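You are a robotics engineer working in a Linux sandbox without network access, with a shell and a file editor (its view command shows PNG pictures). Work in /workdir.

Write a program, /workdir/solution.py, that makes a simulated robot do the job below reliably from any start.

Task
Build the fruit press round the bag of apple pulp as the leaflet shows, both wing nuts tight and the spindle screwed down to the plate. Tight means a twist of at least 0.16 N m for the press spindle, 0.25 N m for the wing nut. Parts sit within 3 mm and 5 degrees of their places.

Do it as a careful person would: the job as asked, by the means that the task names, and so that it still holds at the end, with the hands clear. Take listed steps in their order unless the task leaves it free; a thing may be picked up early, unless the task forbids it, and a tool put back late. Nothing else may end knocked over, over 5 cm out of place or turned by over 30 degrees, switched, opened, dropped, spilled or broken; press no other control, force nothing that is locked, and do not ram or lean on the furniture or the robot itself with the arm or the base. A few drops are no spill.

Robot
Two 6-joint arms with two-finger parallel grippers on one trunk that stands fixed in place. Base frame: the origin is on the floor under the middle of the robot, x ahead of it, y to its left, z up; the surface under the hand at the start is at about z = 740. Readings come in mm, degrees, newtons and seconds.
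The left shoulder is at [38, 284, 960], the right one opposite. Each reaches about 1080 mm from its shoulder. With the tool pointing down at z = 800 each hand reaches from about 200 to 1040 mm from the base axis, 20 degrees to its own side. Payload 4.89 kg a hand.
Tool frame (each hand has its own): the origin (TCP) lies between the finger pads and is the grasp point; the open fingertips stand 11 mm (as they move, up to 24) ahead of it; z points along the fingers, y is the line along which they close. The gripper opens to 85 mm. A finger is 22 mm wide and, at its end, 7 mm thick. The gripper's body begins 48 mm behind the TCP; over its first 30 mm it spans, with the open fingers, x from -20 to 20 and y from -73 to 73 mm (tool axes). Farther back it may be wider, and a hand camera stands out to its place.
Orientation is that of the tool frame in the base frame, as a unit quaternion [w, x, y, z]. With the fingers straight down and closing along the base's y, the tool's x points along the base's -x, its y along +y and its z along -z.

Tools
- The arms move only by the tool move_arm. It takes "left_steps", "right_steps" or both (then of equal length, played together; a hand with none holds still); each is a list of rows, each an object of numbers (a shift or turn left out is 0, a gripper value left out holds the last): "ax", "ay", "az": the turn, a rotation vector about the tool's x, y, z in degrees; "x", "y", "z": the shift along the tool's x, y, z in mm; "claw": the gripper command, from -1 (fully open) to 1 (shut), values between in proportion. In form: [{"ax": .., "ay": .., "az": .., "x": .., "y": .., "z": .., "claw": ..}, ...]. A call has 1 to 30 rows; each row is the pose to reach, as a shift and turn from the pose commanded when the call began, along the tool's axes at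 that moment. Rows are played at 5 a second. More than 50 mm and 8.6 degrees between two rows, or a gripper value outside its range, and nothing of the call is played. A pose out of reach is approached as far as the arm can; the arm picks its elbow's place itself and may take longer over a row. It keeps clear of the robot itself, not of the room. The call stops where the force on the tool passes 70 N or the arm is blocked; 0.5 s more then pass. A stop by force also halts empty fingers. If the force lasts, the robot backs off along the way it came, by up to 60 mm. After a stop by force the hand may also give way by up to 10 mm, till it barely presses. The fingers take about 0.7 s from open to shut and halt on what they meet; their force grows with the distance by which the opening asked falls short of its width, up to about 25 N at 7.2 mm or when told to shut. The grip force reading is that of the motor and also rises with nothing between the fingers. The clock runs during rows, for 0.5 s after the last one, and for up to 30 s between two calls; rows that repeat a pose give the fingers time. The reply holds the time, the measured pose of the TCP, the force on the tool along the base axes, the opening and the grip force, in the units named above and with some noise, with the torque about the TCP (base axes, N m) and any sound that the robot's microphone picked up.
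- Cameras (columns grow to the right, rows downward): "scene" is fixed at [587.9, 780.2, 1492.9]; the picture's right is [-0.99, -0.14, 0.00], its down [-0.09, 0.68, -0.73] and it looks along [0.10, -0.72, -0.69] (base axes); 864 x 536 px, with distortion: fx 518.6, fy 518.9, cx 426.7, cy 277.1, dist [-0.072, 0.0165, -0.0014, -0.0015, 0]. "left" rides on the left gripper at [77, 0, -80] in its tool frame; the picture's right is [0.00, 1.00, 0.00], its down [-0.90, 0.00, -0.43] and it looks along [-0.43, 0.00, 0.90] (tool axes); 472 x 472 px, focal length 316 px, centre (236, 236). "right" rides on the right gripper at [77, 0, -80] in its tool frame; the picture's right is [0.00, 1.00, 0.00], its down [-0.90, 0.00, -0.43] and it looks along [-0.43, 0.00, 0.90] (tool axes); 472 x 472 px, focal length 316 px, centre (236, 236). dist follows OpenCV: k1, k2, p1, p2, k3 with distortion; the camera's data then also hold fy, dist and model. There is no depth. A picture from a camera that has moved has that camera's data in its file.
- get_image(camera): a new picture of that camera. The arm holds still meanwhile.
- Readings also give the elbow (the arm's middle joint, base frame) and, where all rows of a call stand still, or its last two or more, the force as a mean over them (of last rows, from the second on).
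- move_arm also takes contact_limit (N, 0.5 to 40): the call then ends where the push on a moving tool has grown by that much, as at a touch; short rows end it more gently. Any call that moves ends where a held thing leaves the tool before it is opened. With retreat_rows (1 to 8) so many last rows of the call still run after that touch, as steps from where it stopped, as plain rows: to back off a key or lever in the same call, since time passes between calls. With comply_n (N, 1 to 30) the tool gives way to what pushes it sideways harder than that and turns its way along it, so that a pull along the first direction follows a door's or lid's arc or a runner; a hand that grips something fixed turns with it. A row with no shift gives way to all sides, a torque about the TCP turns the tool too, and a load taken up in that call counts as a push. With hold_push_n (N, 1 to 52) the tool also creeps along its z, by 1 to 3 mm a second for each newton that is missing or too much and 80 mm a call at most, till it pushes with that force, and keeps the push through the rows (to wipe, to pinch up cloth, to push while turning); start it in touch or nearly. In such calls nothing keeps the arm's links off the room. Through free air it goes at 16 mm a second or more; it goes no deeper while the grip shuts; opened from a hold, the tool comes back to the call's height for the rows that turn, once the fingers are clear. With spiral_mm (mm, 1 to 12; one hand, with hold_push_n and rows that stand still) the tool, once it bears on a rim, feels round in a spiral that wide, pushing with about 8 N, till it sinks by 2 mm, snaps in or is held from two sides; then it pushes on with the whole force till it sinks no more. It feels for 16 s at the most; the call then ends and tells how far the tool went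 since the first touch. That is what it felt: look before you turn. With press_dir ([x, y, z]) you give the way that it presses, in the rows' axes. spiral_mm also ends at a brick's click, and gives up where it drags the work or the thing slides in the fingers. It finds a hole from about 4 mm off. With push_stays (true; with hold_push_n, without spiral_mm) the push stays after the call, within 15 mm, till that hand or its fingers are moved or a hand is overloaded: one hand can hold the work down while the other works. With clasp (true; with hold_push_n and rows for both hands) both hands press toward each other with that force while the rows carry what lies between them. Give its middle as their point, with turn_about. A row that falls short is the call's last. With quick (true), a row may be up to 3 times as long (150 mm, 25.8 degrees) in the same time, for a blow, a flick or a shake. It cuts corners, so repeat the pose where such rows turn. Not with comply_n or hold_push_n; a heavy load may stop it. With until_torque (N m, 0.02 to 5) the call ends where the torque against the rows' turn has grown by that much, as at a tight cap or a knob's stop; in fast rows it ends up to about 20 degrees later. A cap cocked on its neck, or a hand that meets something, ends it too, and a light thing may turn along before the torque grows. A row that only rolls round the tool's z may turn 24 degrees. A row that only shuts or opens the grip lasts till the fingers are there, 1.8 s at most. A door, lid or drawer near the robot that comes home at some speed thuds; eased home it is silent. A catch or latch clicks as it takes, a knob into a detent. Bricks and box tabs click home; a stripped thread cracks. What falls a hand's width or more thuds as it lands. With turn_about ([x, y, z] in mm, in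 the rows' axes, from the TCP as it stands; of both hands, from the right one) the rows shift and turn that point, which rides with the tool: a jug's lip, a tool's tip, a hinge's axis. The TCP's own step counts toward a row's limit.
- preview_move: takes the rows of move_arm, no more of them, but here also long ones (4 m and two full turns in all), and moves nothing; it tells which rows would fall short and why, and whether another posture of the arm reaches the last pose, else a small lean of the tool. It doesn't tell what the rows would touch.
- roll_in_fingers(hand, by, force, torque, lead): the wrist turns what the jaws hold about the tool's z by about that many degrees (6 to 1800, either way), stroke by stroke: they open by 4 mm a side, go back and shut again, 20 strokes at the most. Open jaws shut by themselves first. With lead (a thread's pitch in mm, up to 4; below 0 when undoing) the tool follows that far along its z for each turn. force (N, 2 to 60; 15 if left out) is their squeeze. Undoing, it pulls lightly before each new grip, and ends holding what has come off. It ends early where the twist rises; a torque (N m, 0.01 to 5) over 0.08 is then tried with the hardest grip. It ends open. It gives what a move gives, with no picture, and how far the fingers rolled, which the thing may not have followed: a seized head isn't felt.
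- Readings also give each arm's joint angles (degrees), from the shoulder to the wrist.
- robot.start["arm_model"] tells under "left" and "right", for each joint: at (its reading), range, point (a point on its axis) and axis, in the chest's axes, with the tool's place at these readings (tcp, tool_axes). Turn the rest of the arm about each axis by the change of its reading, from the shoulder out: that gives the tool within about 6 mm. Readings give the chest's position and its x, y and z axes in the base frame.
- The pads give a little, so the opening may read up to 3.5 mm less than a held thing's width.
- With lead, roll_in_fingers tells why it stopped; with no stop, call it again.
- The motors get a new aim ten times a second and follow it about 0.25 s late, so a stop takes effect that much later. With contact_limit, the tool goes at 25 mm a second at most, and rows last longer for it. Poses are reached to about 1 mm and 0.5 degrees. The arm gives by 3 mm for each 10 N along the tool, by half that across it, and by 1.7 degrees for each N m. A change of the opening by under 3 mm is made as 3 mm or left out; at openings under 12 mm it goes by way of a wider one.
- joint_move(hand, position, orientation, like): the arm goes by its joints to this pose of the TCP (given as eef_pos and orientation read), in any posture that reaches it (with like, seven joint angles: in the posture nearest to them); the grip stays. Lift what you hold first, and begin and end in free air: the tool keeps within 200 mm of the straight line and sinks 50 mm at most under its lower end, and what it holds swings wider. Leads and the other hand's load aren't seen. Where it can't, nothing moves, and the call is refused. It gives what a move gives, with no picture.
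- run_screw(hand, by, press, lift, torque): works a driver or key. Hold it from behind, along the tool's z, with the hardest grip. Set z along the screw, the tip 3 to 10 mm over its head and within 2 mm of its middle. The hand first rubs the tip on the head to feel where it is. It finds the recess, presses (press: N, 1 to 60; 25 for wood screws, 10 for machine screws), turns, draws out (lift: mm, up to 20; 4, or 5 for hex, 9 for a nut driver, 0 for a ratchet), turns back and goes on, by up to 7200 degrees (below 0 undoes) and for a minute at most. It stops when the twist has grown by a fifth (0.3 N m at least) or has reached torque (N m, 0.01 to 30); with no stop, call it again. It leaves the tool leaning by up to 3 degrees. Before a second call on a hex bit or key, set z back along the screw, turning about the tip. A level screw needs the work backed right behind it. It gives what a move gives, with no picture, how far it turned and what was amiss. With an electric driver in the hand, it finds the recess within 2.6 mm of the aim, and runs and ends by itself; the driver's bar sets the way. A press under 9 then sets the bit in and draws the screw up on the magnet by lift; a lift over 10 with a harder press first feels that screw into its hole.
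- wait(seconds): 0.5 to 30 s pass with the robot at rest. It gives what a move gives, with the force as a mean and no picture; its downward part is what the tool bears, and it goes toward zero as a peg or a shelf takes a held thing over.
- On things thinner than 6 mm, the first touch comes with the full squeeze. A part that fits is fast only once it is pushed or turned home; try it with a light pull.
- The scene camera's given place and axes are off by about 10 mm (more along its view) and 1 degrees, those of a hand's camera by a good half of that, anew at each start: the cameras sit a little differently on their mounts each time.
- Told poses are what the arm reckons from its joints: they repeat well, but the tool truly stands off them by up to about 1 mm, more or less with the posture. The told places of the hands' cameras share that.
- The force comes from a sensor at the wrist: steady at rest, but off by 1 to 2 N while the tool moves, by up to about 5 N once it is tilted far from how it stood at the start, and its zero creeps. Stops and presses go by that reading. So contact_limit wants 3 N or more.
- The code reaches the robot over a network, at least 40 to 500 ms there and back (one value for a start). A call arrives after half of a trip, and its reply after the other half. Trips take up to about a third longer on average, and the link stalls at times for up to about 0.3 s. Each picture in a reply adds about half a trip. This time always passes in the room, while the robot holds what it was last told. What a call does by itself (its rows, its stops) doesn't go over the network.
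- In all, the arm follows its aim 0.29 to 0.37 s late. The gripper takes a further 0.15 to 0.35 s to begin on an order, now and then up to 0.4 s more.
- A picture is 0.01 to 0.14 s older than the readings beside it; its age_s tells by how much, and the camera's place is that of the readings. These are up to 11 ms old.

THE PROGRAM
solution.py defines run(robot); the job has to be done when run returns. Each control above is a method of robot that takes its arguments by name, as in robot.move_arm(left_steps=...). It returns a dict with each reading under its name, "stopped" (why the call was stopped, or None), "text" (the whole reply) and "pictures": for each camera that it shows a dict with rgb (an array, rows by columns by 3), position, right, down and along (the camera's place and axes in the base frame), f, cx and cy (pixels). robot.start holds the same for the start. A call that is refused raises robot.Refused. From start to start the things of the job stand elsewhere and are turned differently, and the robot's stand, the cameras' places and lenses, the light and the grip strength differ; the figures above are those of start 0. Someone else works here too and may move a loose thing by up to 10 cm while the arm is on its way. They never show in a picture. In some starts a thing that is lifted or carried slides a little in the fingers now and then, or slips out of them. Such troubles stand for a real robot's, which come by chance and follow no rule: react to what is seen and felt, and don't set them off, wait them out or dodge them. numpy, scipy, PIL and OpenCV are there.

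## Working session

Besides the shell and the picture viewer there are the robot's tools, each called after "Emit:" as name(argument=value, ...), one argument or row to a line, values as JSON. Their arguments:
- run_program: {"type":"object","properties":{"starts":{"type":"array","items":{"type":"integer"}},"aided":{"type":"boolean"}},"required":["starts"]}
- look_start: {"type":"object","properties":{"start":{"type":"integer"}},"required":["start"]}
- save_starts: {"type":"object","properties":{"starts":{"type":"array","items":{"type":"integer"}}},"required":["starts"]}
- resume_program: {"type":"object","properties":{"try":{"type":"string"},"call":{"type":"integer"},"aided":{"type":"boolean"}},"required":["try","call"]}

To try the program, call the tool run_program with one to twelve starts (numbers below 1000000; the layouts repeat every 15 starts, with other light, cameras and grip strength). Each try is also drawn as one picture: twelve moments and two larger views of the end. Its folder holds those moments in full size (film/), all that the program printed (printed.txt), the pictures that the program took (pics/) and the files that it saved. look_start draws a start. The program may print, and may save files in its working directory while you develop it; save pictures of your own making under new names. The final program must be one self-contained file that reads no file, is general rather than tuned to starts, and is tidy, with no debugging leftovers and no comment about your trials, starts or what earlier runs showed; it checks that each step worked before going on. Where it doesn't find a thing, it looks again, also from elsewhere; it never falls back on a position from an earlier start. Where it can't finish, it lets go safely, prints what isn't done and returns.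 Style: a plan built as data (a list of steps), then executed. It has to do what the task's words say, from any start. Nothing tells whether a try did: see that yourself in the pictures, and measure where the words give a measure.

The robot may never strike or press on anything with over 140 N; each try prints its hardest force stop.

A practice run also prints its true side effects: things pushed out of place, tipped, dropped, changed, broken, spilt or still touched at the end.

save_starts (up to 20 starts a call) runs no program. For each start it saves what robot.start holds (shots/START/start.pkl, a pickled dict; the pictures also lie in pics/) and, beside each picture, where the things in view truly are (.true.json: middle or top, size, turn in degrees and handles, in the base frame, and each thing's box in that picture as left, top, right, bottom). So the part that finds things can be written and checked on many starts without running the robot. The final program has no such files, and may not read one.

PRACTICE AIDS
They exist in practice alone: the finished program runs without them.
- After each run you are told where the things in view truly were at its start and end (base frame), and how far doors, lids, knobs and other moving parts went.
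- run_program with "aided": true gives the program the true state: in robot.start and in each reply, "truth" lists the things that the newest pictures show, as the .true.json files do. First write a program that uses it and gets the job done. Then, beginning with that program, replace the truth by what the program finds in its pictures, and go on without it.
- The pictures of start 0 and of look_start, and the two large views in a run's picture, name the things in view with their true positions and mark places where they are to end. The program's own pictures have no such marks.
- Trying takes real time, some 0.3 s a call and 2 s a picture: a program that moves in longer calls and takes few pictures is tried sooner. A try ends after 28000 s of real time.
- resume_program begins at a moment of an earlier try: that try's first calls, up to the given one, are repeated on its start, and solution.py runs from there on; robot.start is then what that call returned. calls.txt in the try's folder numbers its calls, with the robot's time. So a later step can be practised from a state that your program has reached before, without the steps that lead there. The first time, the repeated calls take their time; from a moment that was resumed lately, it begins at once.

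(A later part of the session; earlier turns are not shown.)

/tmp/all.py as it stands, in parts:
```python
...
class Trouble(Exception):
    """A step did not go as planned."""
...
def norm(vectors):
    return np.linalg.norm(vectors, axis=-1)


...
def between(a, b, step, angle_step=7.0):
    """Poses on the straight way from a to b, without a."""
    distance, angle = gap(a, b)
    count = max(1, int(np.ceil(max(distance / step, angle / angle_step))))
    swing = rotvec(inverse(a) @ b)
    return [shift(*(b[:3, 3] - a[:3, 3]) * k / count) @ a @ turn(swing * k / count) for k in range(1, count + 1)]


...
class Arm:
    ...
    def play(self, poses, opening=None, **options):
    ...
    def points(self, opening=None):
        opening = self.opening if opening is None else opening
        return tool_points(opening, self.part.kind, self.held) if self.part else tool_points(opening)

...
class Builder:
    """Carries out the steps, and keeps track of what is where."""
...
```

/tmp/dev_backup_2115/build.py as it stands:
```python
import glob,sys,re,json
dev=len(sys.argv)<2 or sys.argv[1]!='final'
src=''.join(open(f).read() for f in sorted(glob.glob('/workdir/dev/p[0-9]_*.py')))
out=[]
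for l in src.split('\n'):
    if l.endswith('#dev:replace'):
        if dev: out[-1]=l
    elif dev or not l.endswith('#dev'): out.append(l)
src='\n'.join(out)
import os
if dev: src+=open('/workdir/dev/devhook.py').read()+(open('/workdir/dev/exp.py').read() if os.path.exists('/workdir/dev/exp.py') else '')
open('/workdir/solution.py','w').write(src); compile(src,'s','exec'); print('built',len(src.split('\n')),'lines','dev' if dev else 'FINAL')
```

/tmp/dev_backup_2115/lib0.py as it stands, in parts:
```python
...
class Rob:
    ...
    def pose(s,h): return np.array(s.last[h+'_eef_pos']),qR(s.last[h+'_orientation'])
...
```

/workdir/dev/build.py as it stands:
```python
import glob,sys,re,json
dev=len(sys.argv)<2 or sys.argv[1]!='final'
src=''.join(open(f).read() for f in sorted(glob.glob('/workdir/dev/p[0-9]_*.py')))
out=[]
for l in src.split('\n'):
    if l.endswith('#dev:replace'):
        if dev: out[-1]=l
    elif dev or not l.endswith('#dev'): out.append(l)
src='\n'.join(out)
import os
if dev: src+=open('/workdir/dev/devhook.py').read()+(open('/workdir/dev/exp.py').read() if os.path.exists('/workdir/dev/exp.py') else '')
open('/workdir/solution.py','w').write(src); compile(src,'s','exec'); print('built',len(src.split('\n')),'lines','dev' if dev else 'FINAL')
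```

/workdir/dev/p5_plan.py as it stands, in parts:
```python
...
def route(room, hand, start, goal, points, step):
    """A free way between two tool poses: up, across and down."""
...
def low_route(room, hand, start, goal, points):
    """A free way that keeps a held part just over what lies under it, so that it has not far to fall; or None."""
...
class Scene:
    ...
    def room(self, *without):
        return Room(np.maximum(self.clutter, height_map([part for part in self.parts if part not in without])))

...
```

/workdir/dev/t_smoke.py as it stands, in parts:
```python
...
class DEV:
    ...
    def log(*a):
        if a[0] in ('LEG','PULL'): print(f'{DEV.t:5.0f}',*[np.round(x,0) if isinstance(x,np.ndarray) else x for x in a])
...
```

```bash
cd /workdir; cat > dev/exp.py <<'E'


# practice only: let parts go on the way, to exercise the recoveries
_travel = Builder.travel
def _dropping(self, arm, goal, opening=None):
    rng = DEV.__dict__.get('rng') or np.random.default_rng(int(DEV.os.getcwd().split('start')[-1])); DEV.rng = rng
    DEV.dropped = DEV.__dict__.get('dropped', [])
    caller = DEV.traceback.extract_stack()[-2].name; outer = DEV.traceback.extract_stack()[-3].name
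    if arm.part and outer == 'carry_out' and len(DEV.dropped) < 4 and DEV.dropped.count(arm.part.kind) < 1 + (arm.part.kind == 'stave') and rng.random() < {'stave': 0.12, 'nut': 0.4, 'spindle': 0.6}.get(arm.part.kind, 0.35):
        way = self.scene.room(arm.part), arm.hand, arm.aim, goal, arm.points(arm.opening)
        poses = low_route(*way) or route(*way, 35)
        rows = [row for a, b in zip([arm.aim] + poses, poses) for row in between(a, b, 48, 8.4)]
        k = int(min(len(rows), rng.integers(5, 19))); kind, width = arm.part.kind, arm.opening; DEV.dropped.append(kind)
        arm.play(rows[:max(k - 3, 1)]); arm.part = None
        arm.play(rows[max(k - 3, 1):k + 1], min(width + 12, 85))
        DEV.log('INJECTED', kind, 'row', k, 'of', len(rows), arm.pose[:3, 3], 'from pan', norm((arm.pose - self.scene.pan.pose)[:2, 3]))
        raise Trouble(f'the {kind} was let go for practice')
    _travel(self, arm, goal, opening)
Builder.travel = _dropping
E
python dev/build.py; python /tmp/undef.py | grep -v "unused local"; OMP_NUM_THREADS=1 timeout 280 python dev/t_smoke.py 7 0.1 2>&1 | tail -4 | cut -c1-200;  OMP_NUM_THREADS=1 timeout 280 python dev/t_plan.py 1 2 7 10 13 | cut -c1-220
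```

```text
built 2112 lines dev
unused globals {'STUD_TOP', 'run', 'BRIGHT'}
 1394 LEG spindle right tilt 60 w 12 [ 869. -341.  746.] -> the spindle in the beam
The press is built.
The press is built.
robot time 1599 cpu 42
1 15s PULLl0 [-90. -10.] 0 [6s] ^bagL12 s s s s s staL15 staL30 staL38/52>(855,205) s hooL plaR12 beaL nutR nutR>(885,-95) ^nutR spiR60 V0 V0
2 13s PULLl0 [-100.   20.] 0 [4s] ^bagR12 s s s s s staL15 staL30/60>(855,310) s staL52/38>(855,310) s hooL ^plaR12 beaR24 nutL nutL ^spiR60 V0 V20
7 27s staL>(675,-5) staR>(810,-80) PULLl0 [-100.   50.] -10 [18s] ^bagR12 s s s s s s staL15 staL15>(690,-5) s hooL plaR24 ^beaL24 nutL nutR12>(720,-35) nutL spiR24 V0 V10
10 16s staL>(810,10) PULLl0 [-90.  30.] 0 [7s] ^bagL24>(915,295) bagL12 s s s s s s staL15 staL38/52>(915,325) s hooL plaL beaL12 nutL nutR24>(780,25) nutL spiR60 V0 V20
13 26s staL>(690,-140) ^staR>(900,-155) PULLl0 [-60.  70.] 0 [15s] ^bagR12 s s s s ^staR s staL15 staL15 hooL plaR beaR nutR>(690,-125) nutL nutR spiR12 V0 V10
```

```bash
cd /workdir && ls dev && cat dev/exp.py && cat dev/options.json && python dev/build.py && wc solution.py
```

```text
build.py
devhook.py
drops.py
e1.py
e10.py
e11.py
e12.py
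e2.py
e3.py
e4.py
e5.py
e6.py
e7.py
e8.py
e9.py
ed.py
exp.py
fing.py
fit0.py
geo.py
lay.py
lg.py
lib.py
lib0.py
meas.py
mont.py
mounts.pkl
options.json
p1_base.py
p2_edges.py
p3_parts.py
p4_see.py
p5_plan.py
p6_arm.py
p7_job.py
stats.py
sv.py
t_drop.py
t_find.py
t_hand.py
t_maps.py
t_moved.py
t_plan.py
t_smoke.py
x_arm.py
x_vis.py


# practice only: let parts go on the way, to exercise the recoveries
_travel = Builder.travel
def _dropping(self, arm, goal, opening=None):
    rng = DEV.__dict__.get('rng') or np.random.default_rng(int(DEV.os.getcwd().split('start')[-1])); DEV.rng = rng
    DEV.dropped = DEV.__dict__.get('dropped', [])
    caller = DEV.traceback.extract_stack()[-2].name; outer = DEV.traceback.extract_stack()[-3].name
    if arm.part and outer == 'carry_out' and len(DEV.dropped) < 4 and DEV.dropped.count(arm.part.kind) < 1 + (arm.part.kind == 'stave') and rng.random() < {'stave': 0.12, 'nut': 0.4, 'spindle': 0.6}.get(arm.part.kind, 0.35):
        way = self.scene.room(arm.part), arm.hand, arm.aim, goal, arm.points(arm.opening)
        poses = low_route(*way) or route(*way, 35)
        rows = [row for a, b in zip([arm.aim] + poses, poses) for row in between(a, b, 48, 8.4)]
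        k = int(min(len(rows), rng.integers(5, 19))); kind, width = arm.part.kind, arm.opening; DEV.dropped.append(kind)
        arm.play(rows[:max(k - 3, 1)]); arm.part = None
        arm.play(rows[max(k - 3, 1):k + 1], min(width + 12, 85))
        DEV.log('INJECTED', kind, 'row', k, 'of', len(rows), arm.pose[:3, 3], 'from pan', norm((arm.pose - self.scene.pan.pose)[:2, 3]))
        raise Trouble(f'the {kind} was let go for practice')
    _travel(self, arm, goal, opening)
Builder.travel = _dropping
{}
built 2112 lines dev
  2111  13557 109271 solution.py
```

Emit:
run_program(
  starts=[28,29,30,31,32,33,34,35,36,37,38,39],
  aided=true,
)

```text
start 28: the program ran to its end; ended at 2541 s after 1165 calls; force stops 0; side effects: fp stave on the floor; picture: runs/027_start28/film.png
truly, at the start (base frame, mm): press pan middle [815.0, -24.0, 834.0], turned -89.0 degrees; stave middle [830.0, 140.0, 786.0], turned -117.0 degrees; stave middle [919.0, 125.0, 786.0], turned -102.0 degrees; stave middle [682.0, -4.0, 786.0], turned -5.0 degrees; stave middle [645.0, -70.0, 786.0], turned -135.0 degrees; stave middle [620.0, 228.0, 786.0], turned 70.0 degrees; stave middle [633.0, 391.0, 786.0], turned 124.0 degrees; stave middle [629.0, 17.0, 786.0], turned 59.0 degrees; stave middle [671.0, 78.0, 786.0], turned 7.0 degrees; muslin pulp bag middle [777.0, -249.0, 778.0], turned 6.0 degrees; steel hoop middle [884.0, 279.0, 748.0], turned 180.0 degrees; pressing plate middle [918.0, -262.0, 762.0], turned 5.0 degrees; cross beam middle [666.0, -379.0, 751.0], turned -91.0 degrees; wing nut middle [799.0, -363.0, 750.0], turned -33.0 degrees; wing nut middle [759.0, -435.0, 750.0], turned 161.0 degrees; press spindle middle [892.0, -387.0, 794.0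], turned -81.0 degrees
truly, at the end (base frame, mm): press pan middle [728.0, -26.0, 834.0], turned -99.0 degrees; stave middle [766.0, 18.0, 836.0], turned 149.0 degrees; stave middle [726.0, 24.0, 836.0], turned 14.0 degrees; stave middle [751.0, -79.0, 836.0], turned 14.0 degrees; stave middle [694.0, 0.0, 836.0], turned -121.0 degrees; stave middle [784.0, -55.0, 836.0], turned 59.0 degrees; stave middle [790.0, -15.0, 836.0], turned -76.0 degrees; stave middle [687.0, -40.0, 836.0], turned -76.0 degrees; muslin pulp bag middle [744.0, -20.0, 823.0], turned 82.0 degrees; steel hoop middle [884.0, 279.0, 748.0], turned 180.0 degrees; pressing plate middle [918.0, -262.0, 762.0], turned 5.0 degrees; cross beam middle [666.0, -379.0, 751.0], turned -91.0 degrees; wing nut middle [799.0, -363.0, 750.0], turned -33.0 degrees; wing nut middle [759.0, -435.0, 750.0], turned 161.0 degrees; press spindle middle [892.0, -387.0, 794.0], turned -81.0 degrees
Trouble at 'put stave 1 in its socket': the stave was let go for practice
Trouble at 'put stave 7 in its socket': the stave was let go for practice
Trouble at 'put stave 8 in its socket': no stave is to be had
Trouble at 'put stave 8 in its socket': no stave is to be had
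Trouble at 'put stave 8 in its socket': no stave is to be had
Trouble at 'put stave 8 in its socket': the fingers did not get their hold
Trouble at 'put stave 8 in its socket': no stave is to be had
Trouble at 'put stave 8 in its socket': the fingers did not get their hold
Trouble at 'put stave 8 in its socket': no stave is to be had
Not done from: put stave 8 in its socket

start 29: the program ran to its end; ended at 980 s after 426 calls; force stops 0; side effects: none; picture: runs/027_start29/film.png
truly, at the start (base frame, mm): press pan middle [890.0, 124.0, 834.0], turned -83.0 degrees; stave middle [788.0, 422.0, 794.0], turned 101.0 degrees; stave middle [642.0, 249.0, 786.0], turned 138.0 degrees; stave middle [647.0, 173.0, 786.0], turned 170.0 degrees; stave middle [629.0, 454.0, 786.0], turned -145.0 degrees; stave middle [902.0, 539.0, 786.0], turned 114.0 degrees; stave middle [695.0, 359.0, 786.0], turned 43.0 degrees; stave middle [733.0, 10.0, 786.0], turned 91.0 degrees; stave middle [692.0, 590.0, 786.0], turned -45.0 degrees; muslin pulp bag middle [805.0, -85.0, 778.0], turned 0.0 degrees; steel hoop middle [937.0, 393.0, 748.0], turned 99.0 degrees; pressing plate middle [1030.0, -158.0, 762.0], turned -62.0 degrees; cross beam middle [678.0, -189.0, 751.0], turned -101.0 degrees; wing nut middle [804.0, -220.0, 750.0], turned 178.0 degrees; wing nut middle [837.0, -275.0, 750.0], turned 53.0 degrees; press spindle middle [918.0, -212.0, 794.0], turned -91.0 degrees
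truly, at the end (base frame, mm): press pan middle [821.0, 166.0, 834.0], turned -83.0 degrees; stave middle [788.0, 422.0, 794.0], turned 101.0 degrees; stave middle [642.0, 249.0, 786.0], turned 138.0 degrees; stave middle [647.0, 173.0, 786.0], turned 170.0 degrees; stave middle [629.0, 454.0, 786.0], turned -145.0 degrees; stave middle [902.0, 539.0, 786.0], turned 114.0 degrees; stave middle [695.0, 359.0, 786.0], turned 43.0 degrees; stave middle [647.0, -45.0, 745.0], turned 108.0 degrees; stave middle [692.0, 590.0, 786.0], turned -45.0 degrees; muslin pulp bag middle [675.0, 89.0, 769.0], turned 180.0 degrees; steel hoop middle [937.0, 393.0, 748.0], turned 99.0 degrees; pressing plate middle [1030.0, -158.0, 762.0], turned -62.0 degrees; cross beam middle [678.0, -189.0, 751.0], turned -101.0 degrees; wing nut middle [804.0, -220.0, 750.0], turned 178.0 degrees; wing nut middle [837.0, -275.0, 750.0], turned 53.0 degrees; press spindle middle [918.0, -212.0, 794.0], turned -91.0 degrees
Trouble at 'put the bag in the pan': the bag was let go for practice
Trouble at 'put the bag in the pan': the bag is not where it should be
Trouble at 'put the bag in the pan': the fingers did not get their hold
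Trouble at 'put the bag in the pan': the fingers did not get their hold
Trouble at 'put the bag in the pan': the fingers did not get their hold
Trouble at 'put the bag in the pan': the fingers did not get their hold
Trouble at 'put the bag in the pan': the fingers did not get their hold
Not done from: put the bag in the pan

start 30: the program ran to its end; ended at 2230 s after 1077 calls; force stops 0; side effects: none; picture: runs/027_start30/film.png
truly, at the start (base frame, mm): press pan middle [783.0, 2.0, 834.0], turned -178.0 degrees; stave middle [831.0, 481.0, 786.0], turned 10.0 degrees; stave middle [647.0, 142.0, 786.0], turned -74.0 degrees; stave middle [641.0, 382.0, 786.0], turned 175.0 degrees; stave middle [751.0, 185.0, 786.0], turned -105.0 degrees; stave middle [635.0, 237.0, 786.0], turned 90.0 degrees; stave middle [709.0, 173.0, 786.0], turned 84.0 degrees; stave middle [694.0, 128.0, 786.0], turned 7.0 degrees; stave middle [915.0, 207.0, 786.0], turned 39.0 degrees; muslin pulp bag middle [807.0, -190.0, 778.0], turned 6.0 degrees; steel hoop middle [879.0, 360.0, 748.0], turned -180.0 degrees; pressing plate middle [1007.0, -170.0, 762.0], turned -87.0 degrees; cross beam middle [673.0, -303.0, 751.0], turned 106.0 degrees; wing nut middle [920.0, -219.0, 750.0], turned -73.0 degrees; wing nut middle [942.0, -5.0, 750.0], turned 121.0 degrees; press spindle middle [921.0, -323.0, 794.0], turned -105.0 degrees
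truly, at the end (base frame, mm): press pan middle [720.0, -9.0, 834.0], turned -177.0 degrees; stave middle [698.0, 28.0, 836.0], turned 26.0 degrees; stave middle [703.0, -70.0, 836.0], turned 161.0 degrees; stave middle [737.0, 30.0, 836.0], turned 161.0 degrees; stave middle [670.0, -3.0, 836.0], turned -109.0 degrees; stave middle [673.0, -43.0, 836.0], turned -64.0 degrees; stave middle [768.0, 3.0, 836.0], turned 116.0 degrees; muslin pulp bag middle [721.0, -21.0, 823.0], turned 3.0 degrees; steel hoop middle [721.0, -20.0, 877.0], turned -174.0 degrees; pressing plate middle [722.0, -20.0, 878.0], turned -65.0 degrees; cross beam middle [721.0, -19.0, 916.0], turned 4.0 degrees; wing nut middle [820.0, -14.0, 931.0], turned 103.0 degrees; wing nut middle [621.0, -26.0, 931.0], turned -123.0 degrees; press spindle middle [721.0, -19.0, 949.0], turned -66.0 degrees
Trouble at 'put the bag in the pan': the bag was let go for practice
Trouble at 'put the bag in the pan': the stave was let go for practice
Trouble at 'put stave 5 in its socket': the stave was let go for practice
Trouble at 'put the plate on the bag': the plate was let go for practice
Trouble at 'put wing nut 1 on its post': the nut is not where it should be
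The press is built.

start 31: the program ran to its end; ended at 2234 s after 1143 calls; force stops 0; side effects: none; picture: runs/027_start31/film.png
truly, at the start (base frame, mm): press pan middle [849.0, 59.0, 834.0], turned -60.0 degrees; stave middle [820.0, 321.0, 786.0], turned -35.0 degrees; stave middle [831.0, 251.0, 745.0], turned -100.0 degrees; stave middle [640.0, 340.0, 786.0], turned 24.0 degrees; stave middle [776.0, 466.0, 786.0], turned 17.0 degrees; stave middle [680.0, 181.0, 786.0], turned -115.0 degrees; stave middle [948.0, 280.0, 786.0], turned 140.0 degrees; stave middle [714.0, 495.0, 786.0], turned -151.0 degrees; stave middle [833.0, 370.0, 786.0], turned 35.0 degrees; muslin pulp bag middle [781.0, -185.0, 778.0], turned -9.0 degrees; steel hoop middle [977.0, 418.0, 748.0], turned -39.0 degrees; pressing plate middle [958.0, -160.0, 762.0], turned -80.0 degrees; cross beam middle [648.0, -142.0, 751.0], turned 77.0 degrees; wing nut middle [732.0, -391.0, 750.0], turned 5.0 degrees; wing nut middle [914.0, -293.0, 750.0], turned 81.0 degrees; press spindle middle [985.0, -351.0, 794.0], turned -79.0 degrees
truly, at the end (base frame, mm): press pan middle [768.0, 63.0, 834.0], turned -65.0 degrees; stave middle [816.0, 32.0, 836.0], turned 47.0 degrees; stave middle [780.0, 15.0, 836.0], turned 2.0 degrees; stave middle [776.0, 121.0, 836.0], turned 2.0 degrees; stave middle [725.0, 66.0, 836.0], turned 92.0 degrees; stave middle [742.0, 28.0, 836.0], turned -43.0 degrees; muslin pulp bag middle [776.0, 69.0, 823.0], turned 113.0 degrees; steel hoop middle [777.0, 68.0, 877.0], turned 158.0 degrees; pressing plate middle [778.0, 68.0, 878.0], turned -56.0 degrees; cross beam middle [778.0, 69.0, 916.0], turned 115.0 degrees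; wing nut middle [820.0, -23.0, 931.0], turned 114.0 degrees; wing nut middle [736.0, 158.0, 931.0], turned 82.0 degrees; press spindle middle [778.0, 69.0, 949.0], turned 15.0 degrees
Trouble at 'put stave 1 in its socket': the stave was let go for practice
Trouble at 'put stave 3 in its socket': the stave was let go for practice
Trouble at 'put the hoop on the staves': the hoop was let go for practice
Trouble at 'put the beam on the posts': the beam was let go for practice
The press is built.

start 32: the program ran to its end; ended at 871 s after 394 calls; force stops 0; side effects: none; picture: runs/027_start32/film.png
truly, at the start (base frame, mm): press pan middle [866.0, 133.0, 834.0], turned -27.0 degrees; stave middle [810.0, 460.0, 750.0], turned -114.0 degrees; stave middle [636.0, 37.0, 786.0], turned -46.0 degrees; stave middle [903.0, 309.0, 786.0], turned -101.0 degrees; stave middle [970.0, 307.0, 786.0], turned 146.0 degrees; stave middle [883.0, 457.0, 745.0], turned -116.0 degrees; stave middle [793.0, 355.0, 786.0], turned 49.0 degrees; stave middle [851.0, 392.0, 786.0], turned -138.0 degrees; stave middle [667.0, 125.0, 786.0], turned 165.0 degrees; muslin pulp bag middle [815.0, -96.0, 778.0], turned -2.0 degrees; steel hoop middle [993.0, 510.0, 748.0], turned 171.0 degrees; pressing plate middle [944.0, -83.0, 762.0], turned -89.0 degrees; cross beam middle [763.0, -336.0, 751.0], turned -145.0 degrees; wing nut middle [648.0, -143.0, 750.0], turned -123.0 degrees; wing nut middle [681.0, -65.0, 750.0], turned 28.0 degrees; press spindle middle [1048.0, -154.0, 794.0], turned -91.0 degrees
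truly, at the end (base frame, mm): press pan middle [776.0, 158.0, 834.0], turned -26.0 degrees; stave middle [810.0, 460.0, 750.0], turned -114.0 degrees; stave middle [636.0, 37.0, 786.0], turned -46.0 degrees; stave middle [903.0, 309.0, 786.0], turned -101.0 degrees; stave middle [970.0, 307.0, 786.0], turned 146.0 degrees; stave middle [883.0, 457.0, 745.0], turned -116.0 degrees; stave middle [793.0, 355.0, 786.0], turned 49.0 degrees; stave middle [851.0, 392.0, 786.0], turned -138.0 degrees; stave middle [667.0, 125.0, 786.0], turned 165.0 degrees; muslin pulp bag middle [876.0, 15.0, 769.0], turned 2.0 degrees; steel hoop middle [993.0, 510.0, 748.0], turned 171.0 degrees; pressing plate middle [944.0, -83.0, 762.0], turned -89.0 degrees; cross beam middle [763.0, -336.0, 751.0], turned -145.0 degrees; wing nut middle [648.0, -143.0, 750.0], turned -123.0 degrees; wing nut middle [681.0, -65.0, 750.0], turned 28.0 degrees; press spindle middle [1048.0, -154.0, 794.0], turned -91.0 degrees
Trouble at 'put the bag in the pan': the bag was let go for practice
Trouble at 'put the bag in the pan': the bag is not where it should be
Trouble at 'put the bag in the pan': the bag is not where it should be
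Trouble at 'put the bag in the pan': the fingers did not get their hold
Trouble at 'put the bag in the pan': the bag is not where it should be
Trouble at 'put the bag in the pan': the bag is not where it should be
Trouble at 'put the bag in the pan': the bag is not where it should be
Not done from: put the bag in the pan

start 33: the program ran to its end; ended at 1778 s after 923 calls; force stops 0; side effects: none; picture: runs/027_start33/film.png
truly, at the start (base frame, mm): press pan middle [776.0, 102.0, 834.0], turned -64.0 degrees; stave middle [811.0, 328.0, 786.0], turned -58.0 degrees; stave middle [639.0, 372.0, 786.0], turned -24.0 degrees; stave middle [828.0, 516.0, 786.0], turned 4.0 degrees; stave middle [819.0, 390.0, 786.0], turned 118.0 degrees; stave middle [891.0, 298.0, 786.0], turned -19.0 degrees; stave middle [643.0, 449.0, 786.0], turned -170.0 degrees; stave middle [667.0, 532.0, 786.0], turned -79.0 degrees; stave middle [951.0, 121.0, 786.0], turned 90.0 degrees; muslin pulp bag middle [808.0, -137.0, 778.0], turned -12.0 degrees; steel hoop middle [944.0, 454.0, 748.0], turned -16.0 degrees; pressing plate middle [1018.0, -172.0, 762.0], turned 10.0 degrees; cross beam middle [819.0, -382.0, 751.0], turned -96.0 degrees; wing nut middle [752.0, -296.0, 750.0], turned -96.0 degrees; wing nut middle [645.0, -253.0, 750.0], turned 112.0 degrees; press spindle middle [1009.0, -288.0, 794.0], turned -105.0 degrees
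truly, at the end (base frame, mm): press pan middle [768.0, 108.0, 834.0], turned -64.0 degrees; stave middle [775.0, 166.0, 836.0], turned -177.0 degrees; stave middle [818.0, 78.0, 836.0], turned -132.0 degrees; steel hoop middle [779.0, 112.0, 877.0], turned 8.0 degrees; pressing plate middle [778.0, 112.0, 878.0], turned 26.0 degrees; cross beam middle [778.0, 112.0, 916.0], turned -64.0 degrees; wing nut middle [822.0, 23.0, 931.0], turned -112.0 degrees; wing nut middle [734.0, 203.0, 931.0], turned -93.0 degrees; press spindle middle [778.0, 112.0, 949.0], turned 43.0 degrees; stave rack middle [730.0, 380.0, 751.0], turned -90.0 degrees
Trouble at 'put the plate on the bag': the plate was let go for practice
Trouble at 'put the beam on the posts': the beam was let go for practice
Trouble at 'put wing nut 1 on its post': the nut was let go for practice
The press is built.

start 34: the program ran to its end; ended at 2285 s after 1038 calls; force stops 0; side effects: none; picture: runs/027_start34/film.png
truly, at the start (base frame, mm): press pan middle [901.0, 65.0, 834.0], turned 92.0 degrees; stave middle [783.0, 533.0, 786.0], turned 151.0 degrees; stave middle [931.0, 249.0, 786.0], turned -97.0 degrees; stave middle [707.0, 449.0, 786.0], turned -141.0 degrees; stave middle [764.0, -49.0, 786.0], turned -2.0 degrees; stave middle [647.0, 451.0, 786.0], turned 70.0 degrees; stave middle [653.0, 244.0, 745.0], turned -59.0 degrees; stave middle [763.0, 322.0, 794.0], turned 89.0 degrees; stave middle [645.0, 148.0, 786.0], turned -127.0 degrees; muslin pulp bag middle [822.0, -162.0, 778.0], turned 9.0 degrees; steel hoop middle [936.0, 464.0, 748.0], turned 88.0 degrees; pressing plate middle [973.0, -224.0, 762.0], turned 25.0 degrees; cross beam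 middle [736.0, -400.0, 751.0], turned -73.0 degrees; wing nut middle [768.0, 83.0, 750.0], turned 76.0 degrees; wing nut middle [686.0, -14.0, 750.0], turned -107.0 degrees; press spindle middle [869.0, -374.0, 794.0], turned -80.0 degrees
truly, at the end (base frame, mm): press pan middle [822.0, 117.0, 834.0], turned 93.0 degrees; stave middle [764.0, 93.0, 836.0], turned 115.0 degrees; stave middle [830.0, 166.0, 836.0], turned 160.0 degrees; stave middle [794.0, 66.0, 836.0], turned -20.0 degrees; steel hoop middle [811.0, 116.0, 877.0], turned -29.0 degrees; pressing plate middle [812.0, 116.0, 878.0], turned -45.0 degrees; cross beam middle [812.0, 116.0, 916.0], turned 93.0 degrees; wing nut middle [806.0, 216.0, 931.0], turned 70.0 degrees; wing nut middle [817.0, 16.0, 931.0], turned -107.0 degrees; press spindle middle [812.0, 116.0, 949.0], turned 73.0 degrees
Trouble at 'bring the pan within reach': the nut was let go for practice
Trouble at 'put the bag in the pan': the bag was let go for practice
Trouble at 'put the bag in the pan': no bag is to be had
Trouble at 'put the plate on the bag': the plate was let go for practice
The press is built.

start 35: the program ran to its end; ended at 3633 s after 1685 calls; force stops 0; side effects: none; picture: runs/027_start35/film.png
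truly, at the start (base frame, mm): press pan middle [815.0, 38.0, 834.0], turned -87.0 degrees; stave middle [647.0, 485.0, 786.0], turned 0.0 degrees; stave middle [906.0, 353.0, 786.0], turned 69.0 degrees; stave middle [843.0, 238.0, 786.0], turned -174.0 degrees; stave middle [800.0, 339.0, 786.0], turned 67.0 degrees; stave middle [861.0, 366.0, 786.0], turned -105.0 degrees; stave middle [849.0, 303.0, 786.0], turned -36.0 degrees; stave middle [992.0, 37.0, 786.0], turned 81.0 degrees; stave middle [647.0, 298.0, 786.0], turned -111.0 degrees; muslin pulp bag middle [819.0, -182.0, 778.0], turned 0.0 degrees; steel hoop middle [947.0, 253.0, 748.0], turned 92.0 degrees; pressing plate middle [961.0, -178.0, 762.0], turned 97.0 degrees; cross beam middle [678.0, -299.0, 751.0], turned -88.0 degrees; wing nut middle [808.0, -294.0, 750.0], turned -121.0 degrees; wing nut middle [667.0, 25.0, 750.0], turned 67.0 degrees; press spindle middle [992.0, -284.0, 794.0], turned -91.0 degrees
truly, at the end (base frame, mm): press pan middle [697.0, -76.0, 834.0], turned -87.0 degrees; stave middle [691.0, -123.0, 836.0], turned -20.0 degrees; stave middle [662.0, -97.0, 836.0], turned -65.0 degrees; stave middle [758.0, -93.0, 836.0], turned -110.0 degrees; stave middle [659.0, -58.0, 836.0], turned -109.0 degrees; stave middle [730.0, -122.0, 836.0], turned 25.0 degrees; steel hoop middle [710.0, -71.0, 877.0], turned 96.0 degrees; pressing plate middle [711.0, -69.0, 878.0], turned 119.0 degrees; cross beam middle [707.0, -76.0, 916.0], turned 93.0 degrees; wing nut middle [713.0, -176.0, 931.0], turned -81.0 degrees; wing nut middle [702.0, 24.0, 931.0], turned 82.0 degrees; press spindle middle [1235.0, -348.0, 748.0], turned -108.0 degrees
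Trouble at 'put stave 3 in its socket': the stave was let go for practice
Trouble at 'put the beam on the posts': the beam was let go for practice
Trouble at 'put the beam on the posts': the beam is not where it should be
Trouble at 'put wing nut 1 on its post': the nut was let go for practice
Trouble at 'put the spindle in the beam': the spindle was let go for practice
Trouble at 'put the spindle in the beam': no spindle is to be had
Trouble at 'put the spindle in the beam': no spindle is to be had
Trouble at 'put the spindle in the beam': no spindle is to be had
Trouble at 'put the spindle in the beam': no spindle is to be had
Trouble at 'put the spindle in the beam': no spindle is to be had
Trouble at 'put the spindle in the beam': no spindle is to be had
Not done from: put the spindle in the beam

start 36: the program ran to its end; ended at 849 s after 394 calls; force stops 0; side effects: none; picture: runs/027_start36/film.png
truly, at the start (base frame, mm): press pan middle [700.0, -23.0, 834.0], turned -77.0 degrees; stave middle [657.0, 476.0, 786.0], turned 173.0 degrees; stave middle [632.0, 214.0, 786.0], turned -98.0 degrees; stave middle [867.0, 22.0, 786.0], turned -114.0 degrees; stave middle [831.0, 198.0, 786.0], turned 49.0 degrees; stave middle [647.0, 335.0, 786.0], turned -102.0 degrees; stave middle [849.0, 396.0, 786.0], turned -78.0 degrees; stave middle [1014.0, 196.0, 786.0], turned 100.0 degrees; stave middle [892.0, 132.0, 786.0], turned -164.0 degrees; muslin pulp bag middle [780.0, -265.0, 778.0], turned -1.0 degrees; steel hoop middle [1010.0, 314.0, 748.0], turned 116.0 degrees; pressing plate middle [976.0, 34.0, 762.0], turned 18.0 degrees; cross beam middle [657.0, -340.0, 751.0], turned -87.0 degrees; wing nut middle [1057.0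, -370.0, 750.0], turned -6.0 degrees; wing nut middle [782.0, -376.0, 750.0], turned 10.0 degrees; press spindle middle [901.0, -304.0, 794.0], turned -94.0 degrees
truly, at the end (base frame, mm): press pan middle [700.0, -23.0, 834.0], turned -77.0 degrees; stave middle [657.0, 476.0, 786.0], turned 173.0 degrees; stave middle [632.0, 214.0, 786.0], turned -98.0 degrees; stave middle [867.0, 22.0, 786.0], turned -114.0 degrees; stave middle [831.0, 198.0, 786.0], turned 49.0 degrees; stave middle [647.0, 335.0, 786.0], turned -102.0 degrees; stave middle [849.0, 396.0, 786.0], turned -78.0 degrees; stave middle [1014.0, 196.0, 786.0], turned 100.0 degrees; stave middle [892.0, 132.0, 786.0], turned -164.0 degrees; muslin pulp bag middle [856.0, -154.0, 769.0], turned 149.0 degrees; steel hoop middle [1010.0, 314.0, 748.0], turned 116.0 degrees; pressing plate middle [976.0, 34.0, 762.0], turned 18.0 degrees; cross beam middle [657.0, -340.0, 751.0], turned -87.0 degrees; wing nut middle [1057.0, -370.0, 750.0], turned -6.0 degrees; wing nut middle [782.0, -376.0, 750.0], turned 10.0 degrees; press spindle middle [901.0, -304.0, 794.0], turned -94.0 degrees
Trouble at 'put the bag in the pan': the bag was let go for practice
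Trouble at 'put the bag in the pan': the bag is not where it should be
Trouble at 'put the bag in the pan': the fingers did not get their hold
Trouble at 'put the bag in the pan': the fingers did not get their hold
Trouble at 'put the bag in the pan': the bag is not where it should be
Trouble at 'put the bag in the pan': the bag is not where it should be
Trouble at 'put the bag in the pan': the bag is not where it should be
Not done from: put the bag in the pan

start 37: the program ran to its end; ended at 967 s after 432 calls; force stops 0; side effects: none; picture: runs/027_start37/film.png
truly, at the start (base frame, mm): press pan middle [910.0, 67.0, 834.0], turned 106.0 degrees; stave middle [646.0, 264.0, 786.0], turned -140.0 degrees; stave middle [689.0, 80.0, 786.0], turned -77.0 degrees; stave middle [817.0, 250.0, 786.0], turned -65.0 degrees; stave middle [738.0, 54.0, 786.0], turned -110.0 degrees; stave middle [640.0, 186.0, 786.0], turned 131.0 degrees; stave middle [845.0, 434.0, 786.0], turned -64.0 degrees; stave middle [728.0, 164.0, 786.0], turned -93.0 degrees; stave middle [801.0, 345.0, 786.0], turned 150.0 degrees; muslin pulp bag middle [827.0, -189.0, 778.0], turned 9.0 degrees; steel hoop middle [964.0, 319.0, 748.0], turned -2.0 degrees; pressing plate middle [1026.0, -265.0, 762.0], turned 150.0 degrees; cross beam middle [679.0, -328.0, 751.0], turned -94.0 degrees; wing nut middle [748.0, -67.0, 750.0], turned -115.0 degrees; wing nut middle [952.0, -145.0, 750.0], turned -46.0 degrees; press spindle middle [869.0, -341.0, 794.0], turned -74.0 degrees
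truly, at the end (base frame, mm): press pan middle [772.0, 140.0, 834.0], turned 98.0 degrees; stave middle [646.0, 264.0, 786.0], turned -140.0 degrees; stave middle [676.0, -80.0, 786.0], turned -180.0 degrees; stave middle [817.0, 250.0, 786.0], turned -65.0 degrees; stave middle [771.0, -118.0, 745.0], turned 134.0 degrees; stave middle [640.0, 186.0, 786.0], turned 131.0 degrees; stave middle [845.0, 434.0, 786.0], turned -64.0 degrees; stave middle [676.0, -5.0, 786.0], turned -180.0 degrees; stave middle [801.0, 345.0, 786.0], turned 150.0 degrees; muslin pulp bag middle [874.0, -11.0, 769.0], turned -41.0 degrees; steel hoop middle [964.0, 319.0, 748.0], turned -2.0 degrees; pressing plate middle [1026.0, -265.0, 762.0], turned 150.0 degrees; cross beam middle [679.0, -328.0, 751.0], turned -94.0 degrees; wing nut middle [748.0, -67.0, 750.0], turned -115.0 degrees; wing nut middle [952.0, -145.0, 750.0], turned -46.0 degrees; press spindle middle [869.0, -341.0, 794.0], turned -74.0 degrees
Trouble at 'put the bag in the pan': the bag was let go for practice
Trouble at 'put the bag in the pan': no bag is to be had
Trouble at 'put the bag in the pan': the bag is not where it should be
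Trouble at 'put the bag in the pan': the bag is not where it should be
Trouble at 'put the bag in the pan': the bag is not where it should be
Trouble at 'put the bag in the pan': the bag is not where it should be
Trouble at 'put the bag in the pan': the bag is not where it should be
Not done from: put the bag in the pan

start 38: the program ran to its end; ended at 4056 s after 1927 calls; force stops 0; side effects: none; picture: runs/027_start38/film.png
truly, at the start (base frame, mm): press pan middle [839.0, -27.0, 834.0], turned 91.0 degrees; stave middle [922.0, 190.0, 786.0], turned 108.0 degrees; stave middle [737.0, 431.0, 786.0], turned -173.0 degrees; stave middle [709.0, 93.0, 786.0], turned 92.0 degrees; stave middle [645.0, 197.0, 786.0], turned -107.0 degrees; stave middle [683.0, 11.0, 786.0], turned -68.0 degrees; stave middle [858.0, 156.0, 786.0], turned 129.0 degrees; stave middle [693.0, 405.0, 786.0], turned 93.0 degrees; stave middle [811.0, -223.0, 786.0], turned -55.0 degrees; muslin pulp bag middle [787.0, -318.0, 778.0], turned 3.0 degrees; steel hoop middle [942.0, 294.0, 748.0], turned 83.0 degrees; pressing plate middle [942.0, -226.0, 762.0], turned -51.0 degrees; cross beam middle [660.0, -379.0, 751.0], turned -81.0 degrees; wing nut middle [770.0, -477.0, 750.0], turned -106.0 degrees; wing nut middle [1043.0, -425.0, 750.0], turned 171.0 degrees; press spindle middle [912.0, -427.0, 794.0], turned -104.0 degrees
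truly, at the end (base frame, mm): press pan middle [830.0, -162.0, 834.0], turned 107.0 degrees; stave middle [814.0, -217.0, 836.0], turned -6.0 degrees; stave middle [872.0, -170.0, 836.0], turned 84.0 degrees; stave middle [767.0, -159.0, 836.0], turned 85.0 degrees; stave middle [786.0, -123.0, 836.0], turned -141.0 degrees; stave middle [779.0, -198.0, 836.0], turned 129.0 degrees; stave middle [861.0, -131.0, 836.0], turned -51.0 degrees; stave middle [853.0, -205.0, 836.0], turned 39.0 degrees; stave middle [825.0, -112.0, 836.0], turned 174.0 degrees; steel hoop middle [819.0, -164.0, 877.0], turned -20.0 degrees; pressing plate middle [819.0, -162.0, 878.0], turned -19.0 degrees; cross beam middle [820.0, -164.0, 916.0], turned -73.0 degrees; wing nut middle [785.0, -299.0, 755.0], turned -92.0 degrees; wing nut middle [849.0, -261.0, 931.0], turned -50.0 degrees; press spindle middle [912.0, -427.0, 794.0], turned -104.0 degrees
Trouble at 'put the bag in the pan': the bag was let go for practice
Trouble at 'put the bag in the pan': no bag is to be had
Trouble at 'put the bag in the pan': the bag is not where it should be
Trouble at 'put stave 2 in its socket': the stave was let go for practice
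Trouble at 'put stave 7 in its socket': the stave was let go for practice
Trouble at 'put wing nut 1 on its post': the nut was let go for practice
Trouble at 'put wing nut 2 on its post': no nut is to be had
Trouble at 'put wing nut 2 on its post': no nut is to be had
Trouble at 'put wing nut 2 on its post': no nut is to be had
Trouble at 'put wing nut 2 on its post': no nut is to be had
Trouble at 'put wing nut 2 on its post': no nut is to be had
Trouble at 'put wing nut 2 on its post': no nut is to be had
Trouble at 'put wing nut 2 on its post': no nut is to be had
Not done from: put wing nut 2 on its post

start 39: the program ran to its end; ended at 1811 s after 951 calls; force stops 0; side effects: none; picture: runs/027_start39/film.png
truly, at the start (base frame, mm): press pan middle [877.0, 238.0, 834.0], turned -178.0 degrees; stave middle [874.0, 681.0, 786.0], turned -34.0 degrees; stave middle [818.0, 585.0, 786.0], turned -111.0 degrees; stave middle [764.0, 270.0, 745.0], turned -115.0 degrees; stave middle [826.0, 670.0, 786.0], turned -165.0 degrees; stave middle [752.0, 714.0, 786.0], turned 49.0 degrees; stave middle [671.0, 330.0, 745.0], turned -31.0 degrees; stave middle [654.0, 733.0, 786.0], turned 91.0 degrees; stave middle [691.0, 728.0, 786.0], turned -58.0 degrees; muslin pulp bag middle [768.0, 25.0, 778.0], turned 19.0 degrees; steel hoop middle [926.0, 439.0, 748.0], turned -172.0 degrees; pressing plate middle [916.0, 20.0, 762.0], turned -90.0 degrees; cross beam middle [751.0, -250.0, 751.0], turned -42.0 degrees; wing nut middle [644.0, -35.0, 750.0], turned 23.0 degrees; wing nut middle [881.0, -193.0, 750.0], turned -91.0 degrees; press spindle middle [951.0, -103.0, 794.0], turned -74.0 degrees
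truly, at the end (base frame, mm): press pan middle [801.0, 259.0, 834.0], turned -179.0 degrees; stave middle [782.0, 199.0, 836.0], turned 158.0 degrees; stave middle [753.0, 227.0, 836.0], turned 114.0 degrees; stave middle [752.0, 268.0, 836.0], turned -112.0 degrees; stave middle [780.0, 297.0, 836.0], turned 24.0 degrees; muslin pulp bag middle [801.0, 248.0, 823.0], turned 1.0 degrees; steel hoop middle [801.0, 248.0, 877.0], turned 68.0 degrees; pressing plate middle [802.0, 247.0, 878.0], turned -94.0 degrees; cross beam middle [802.0, 249.0, 916.0], turned 1.0 degrees; wing nut middle [901.0, 250.0, 931.0], turned 86.0 degrees; wing nut middle [701.0, 247.0, 931.0], turned -96.0 degrees; press spindle middle [802.0, 249.0, 949.0], turned 14.0 degrees; stave rack middle [731.0, 483.0, 751.0], turned -95.0 degrees; short divider middle [680.0, -814.0, 766.0], turned -90.0 degrees
Trouble at 'put the plate on the bag': the plate was let go for practice
Trouble at 'put the beam on the posts': the beam was let go for practice
The press is built.
```

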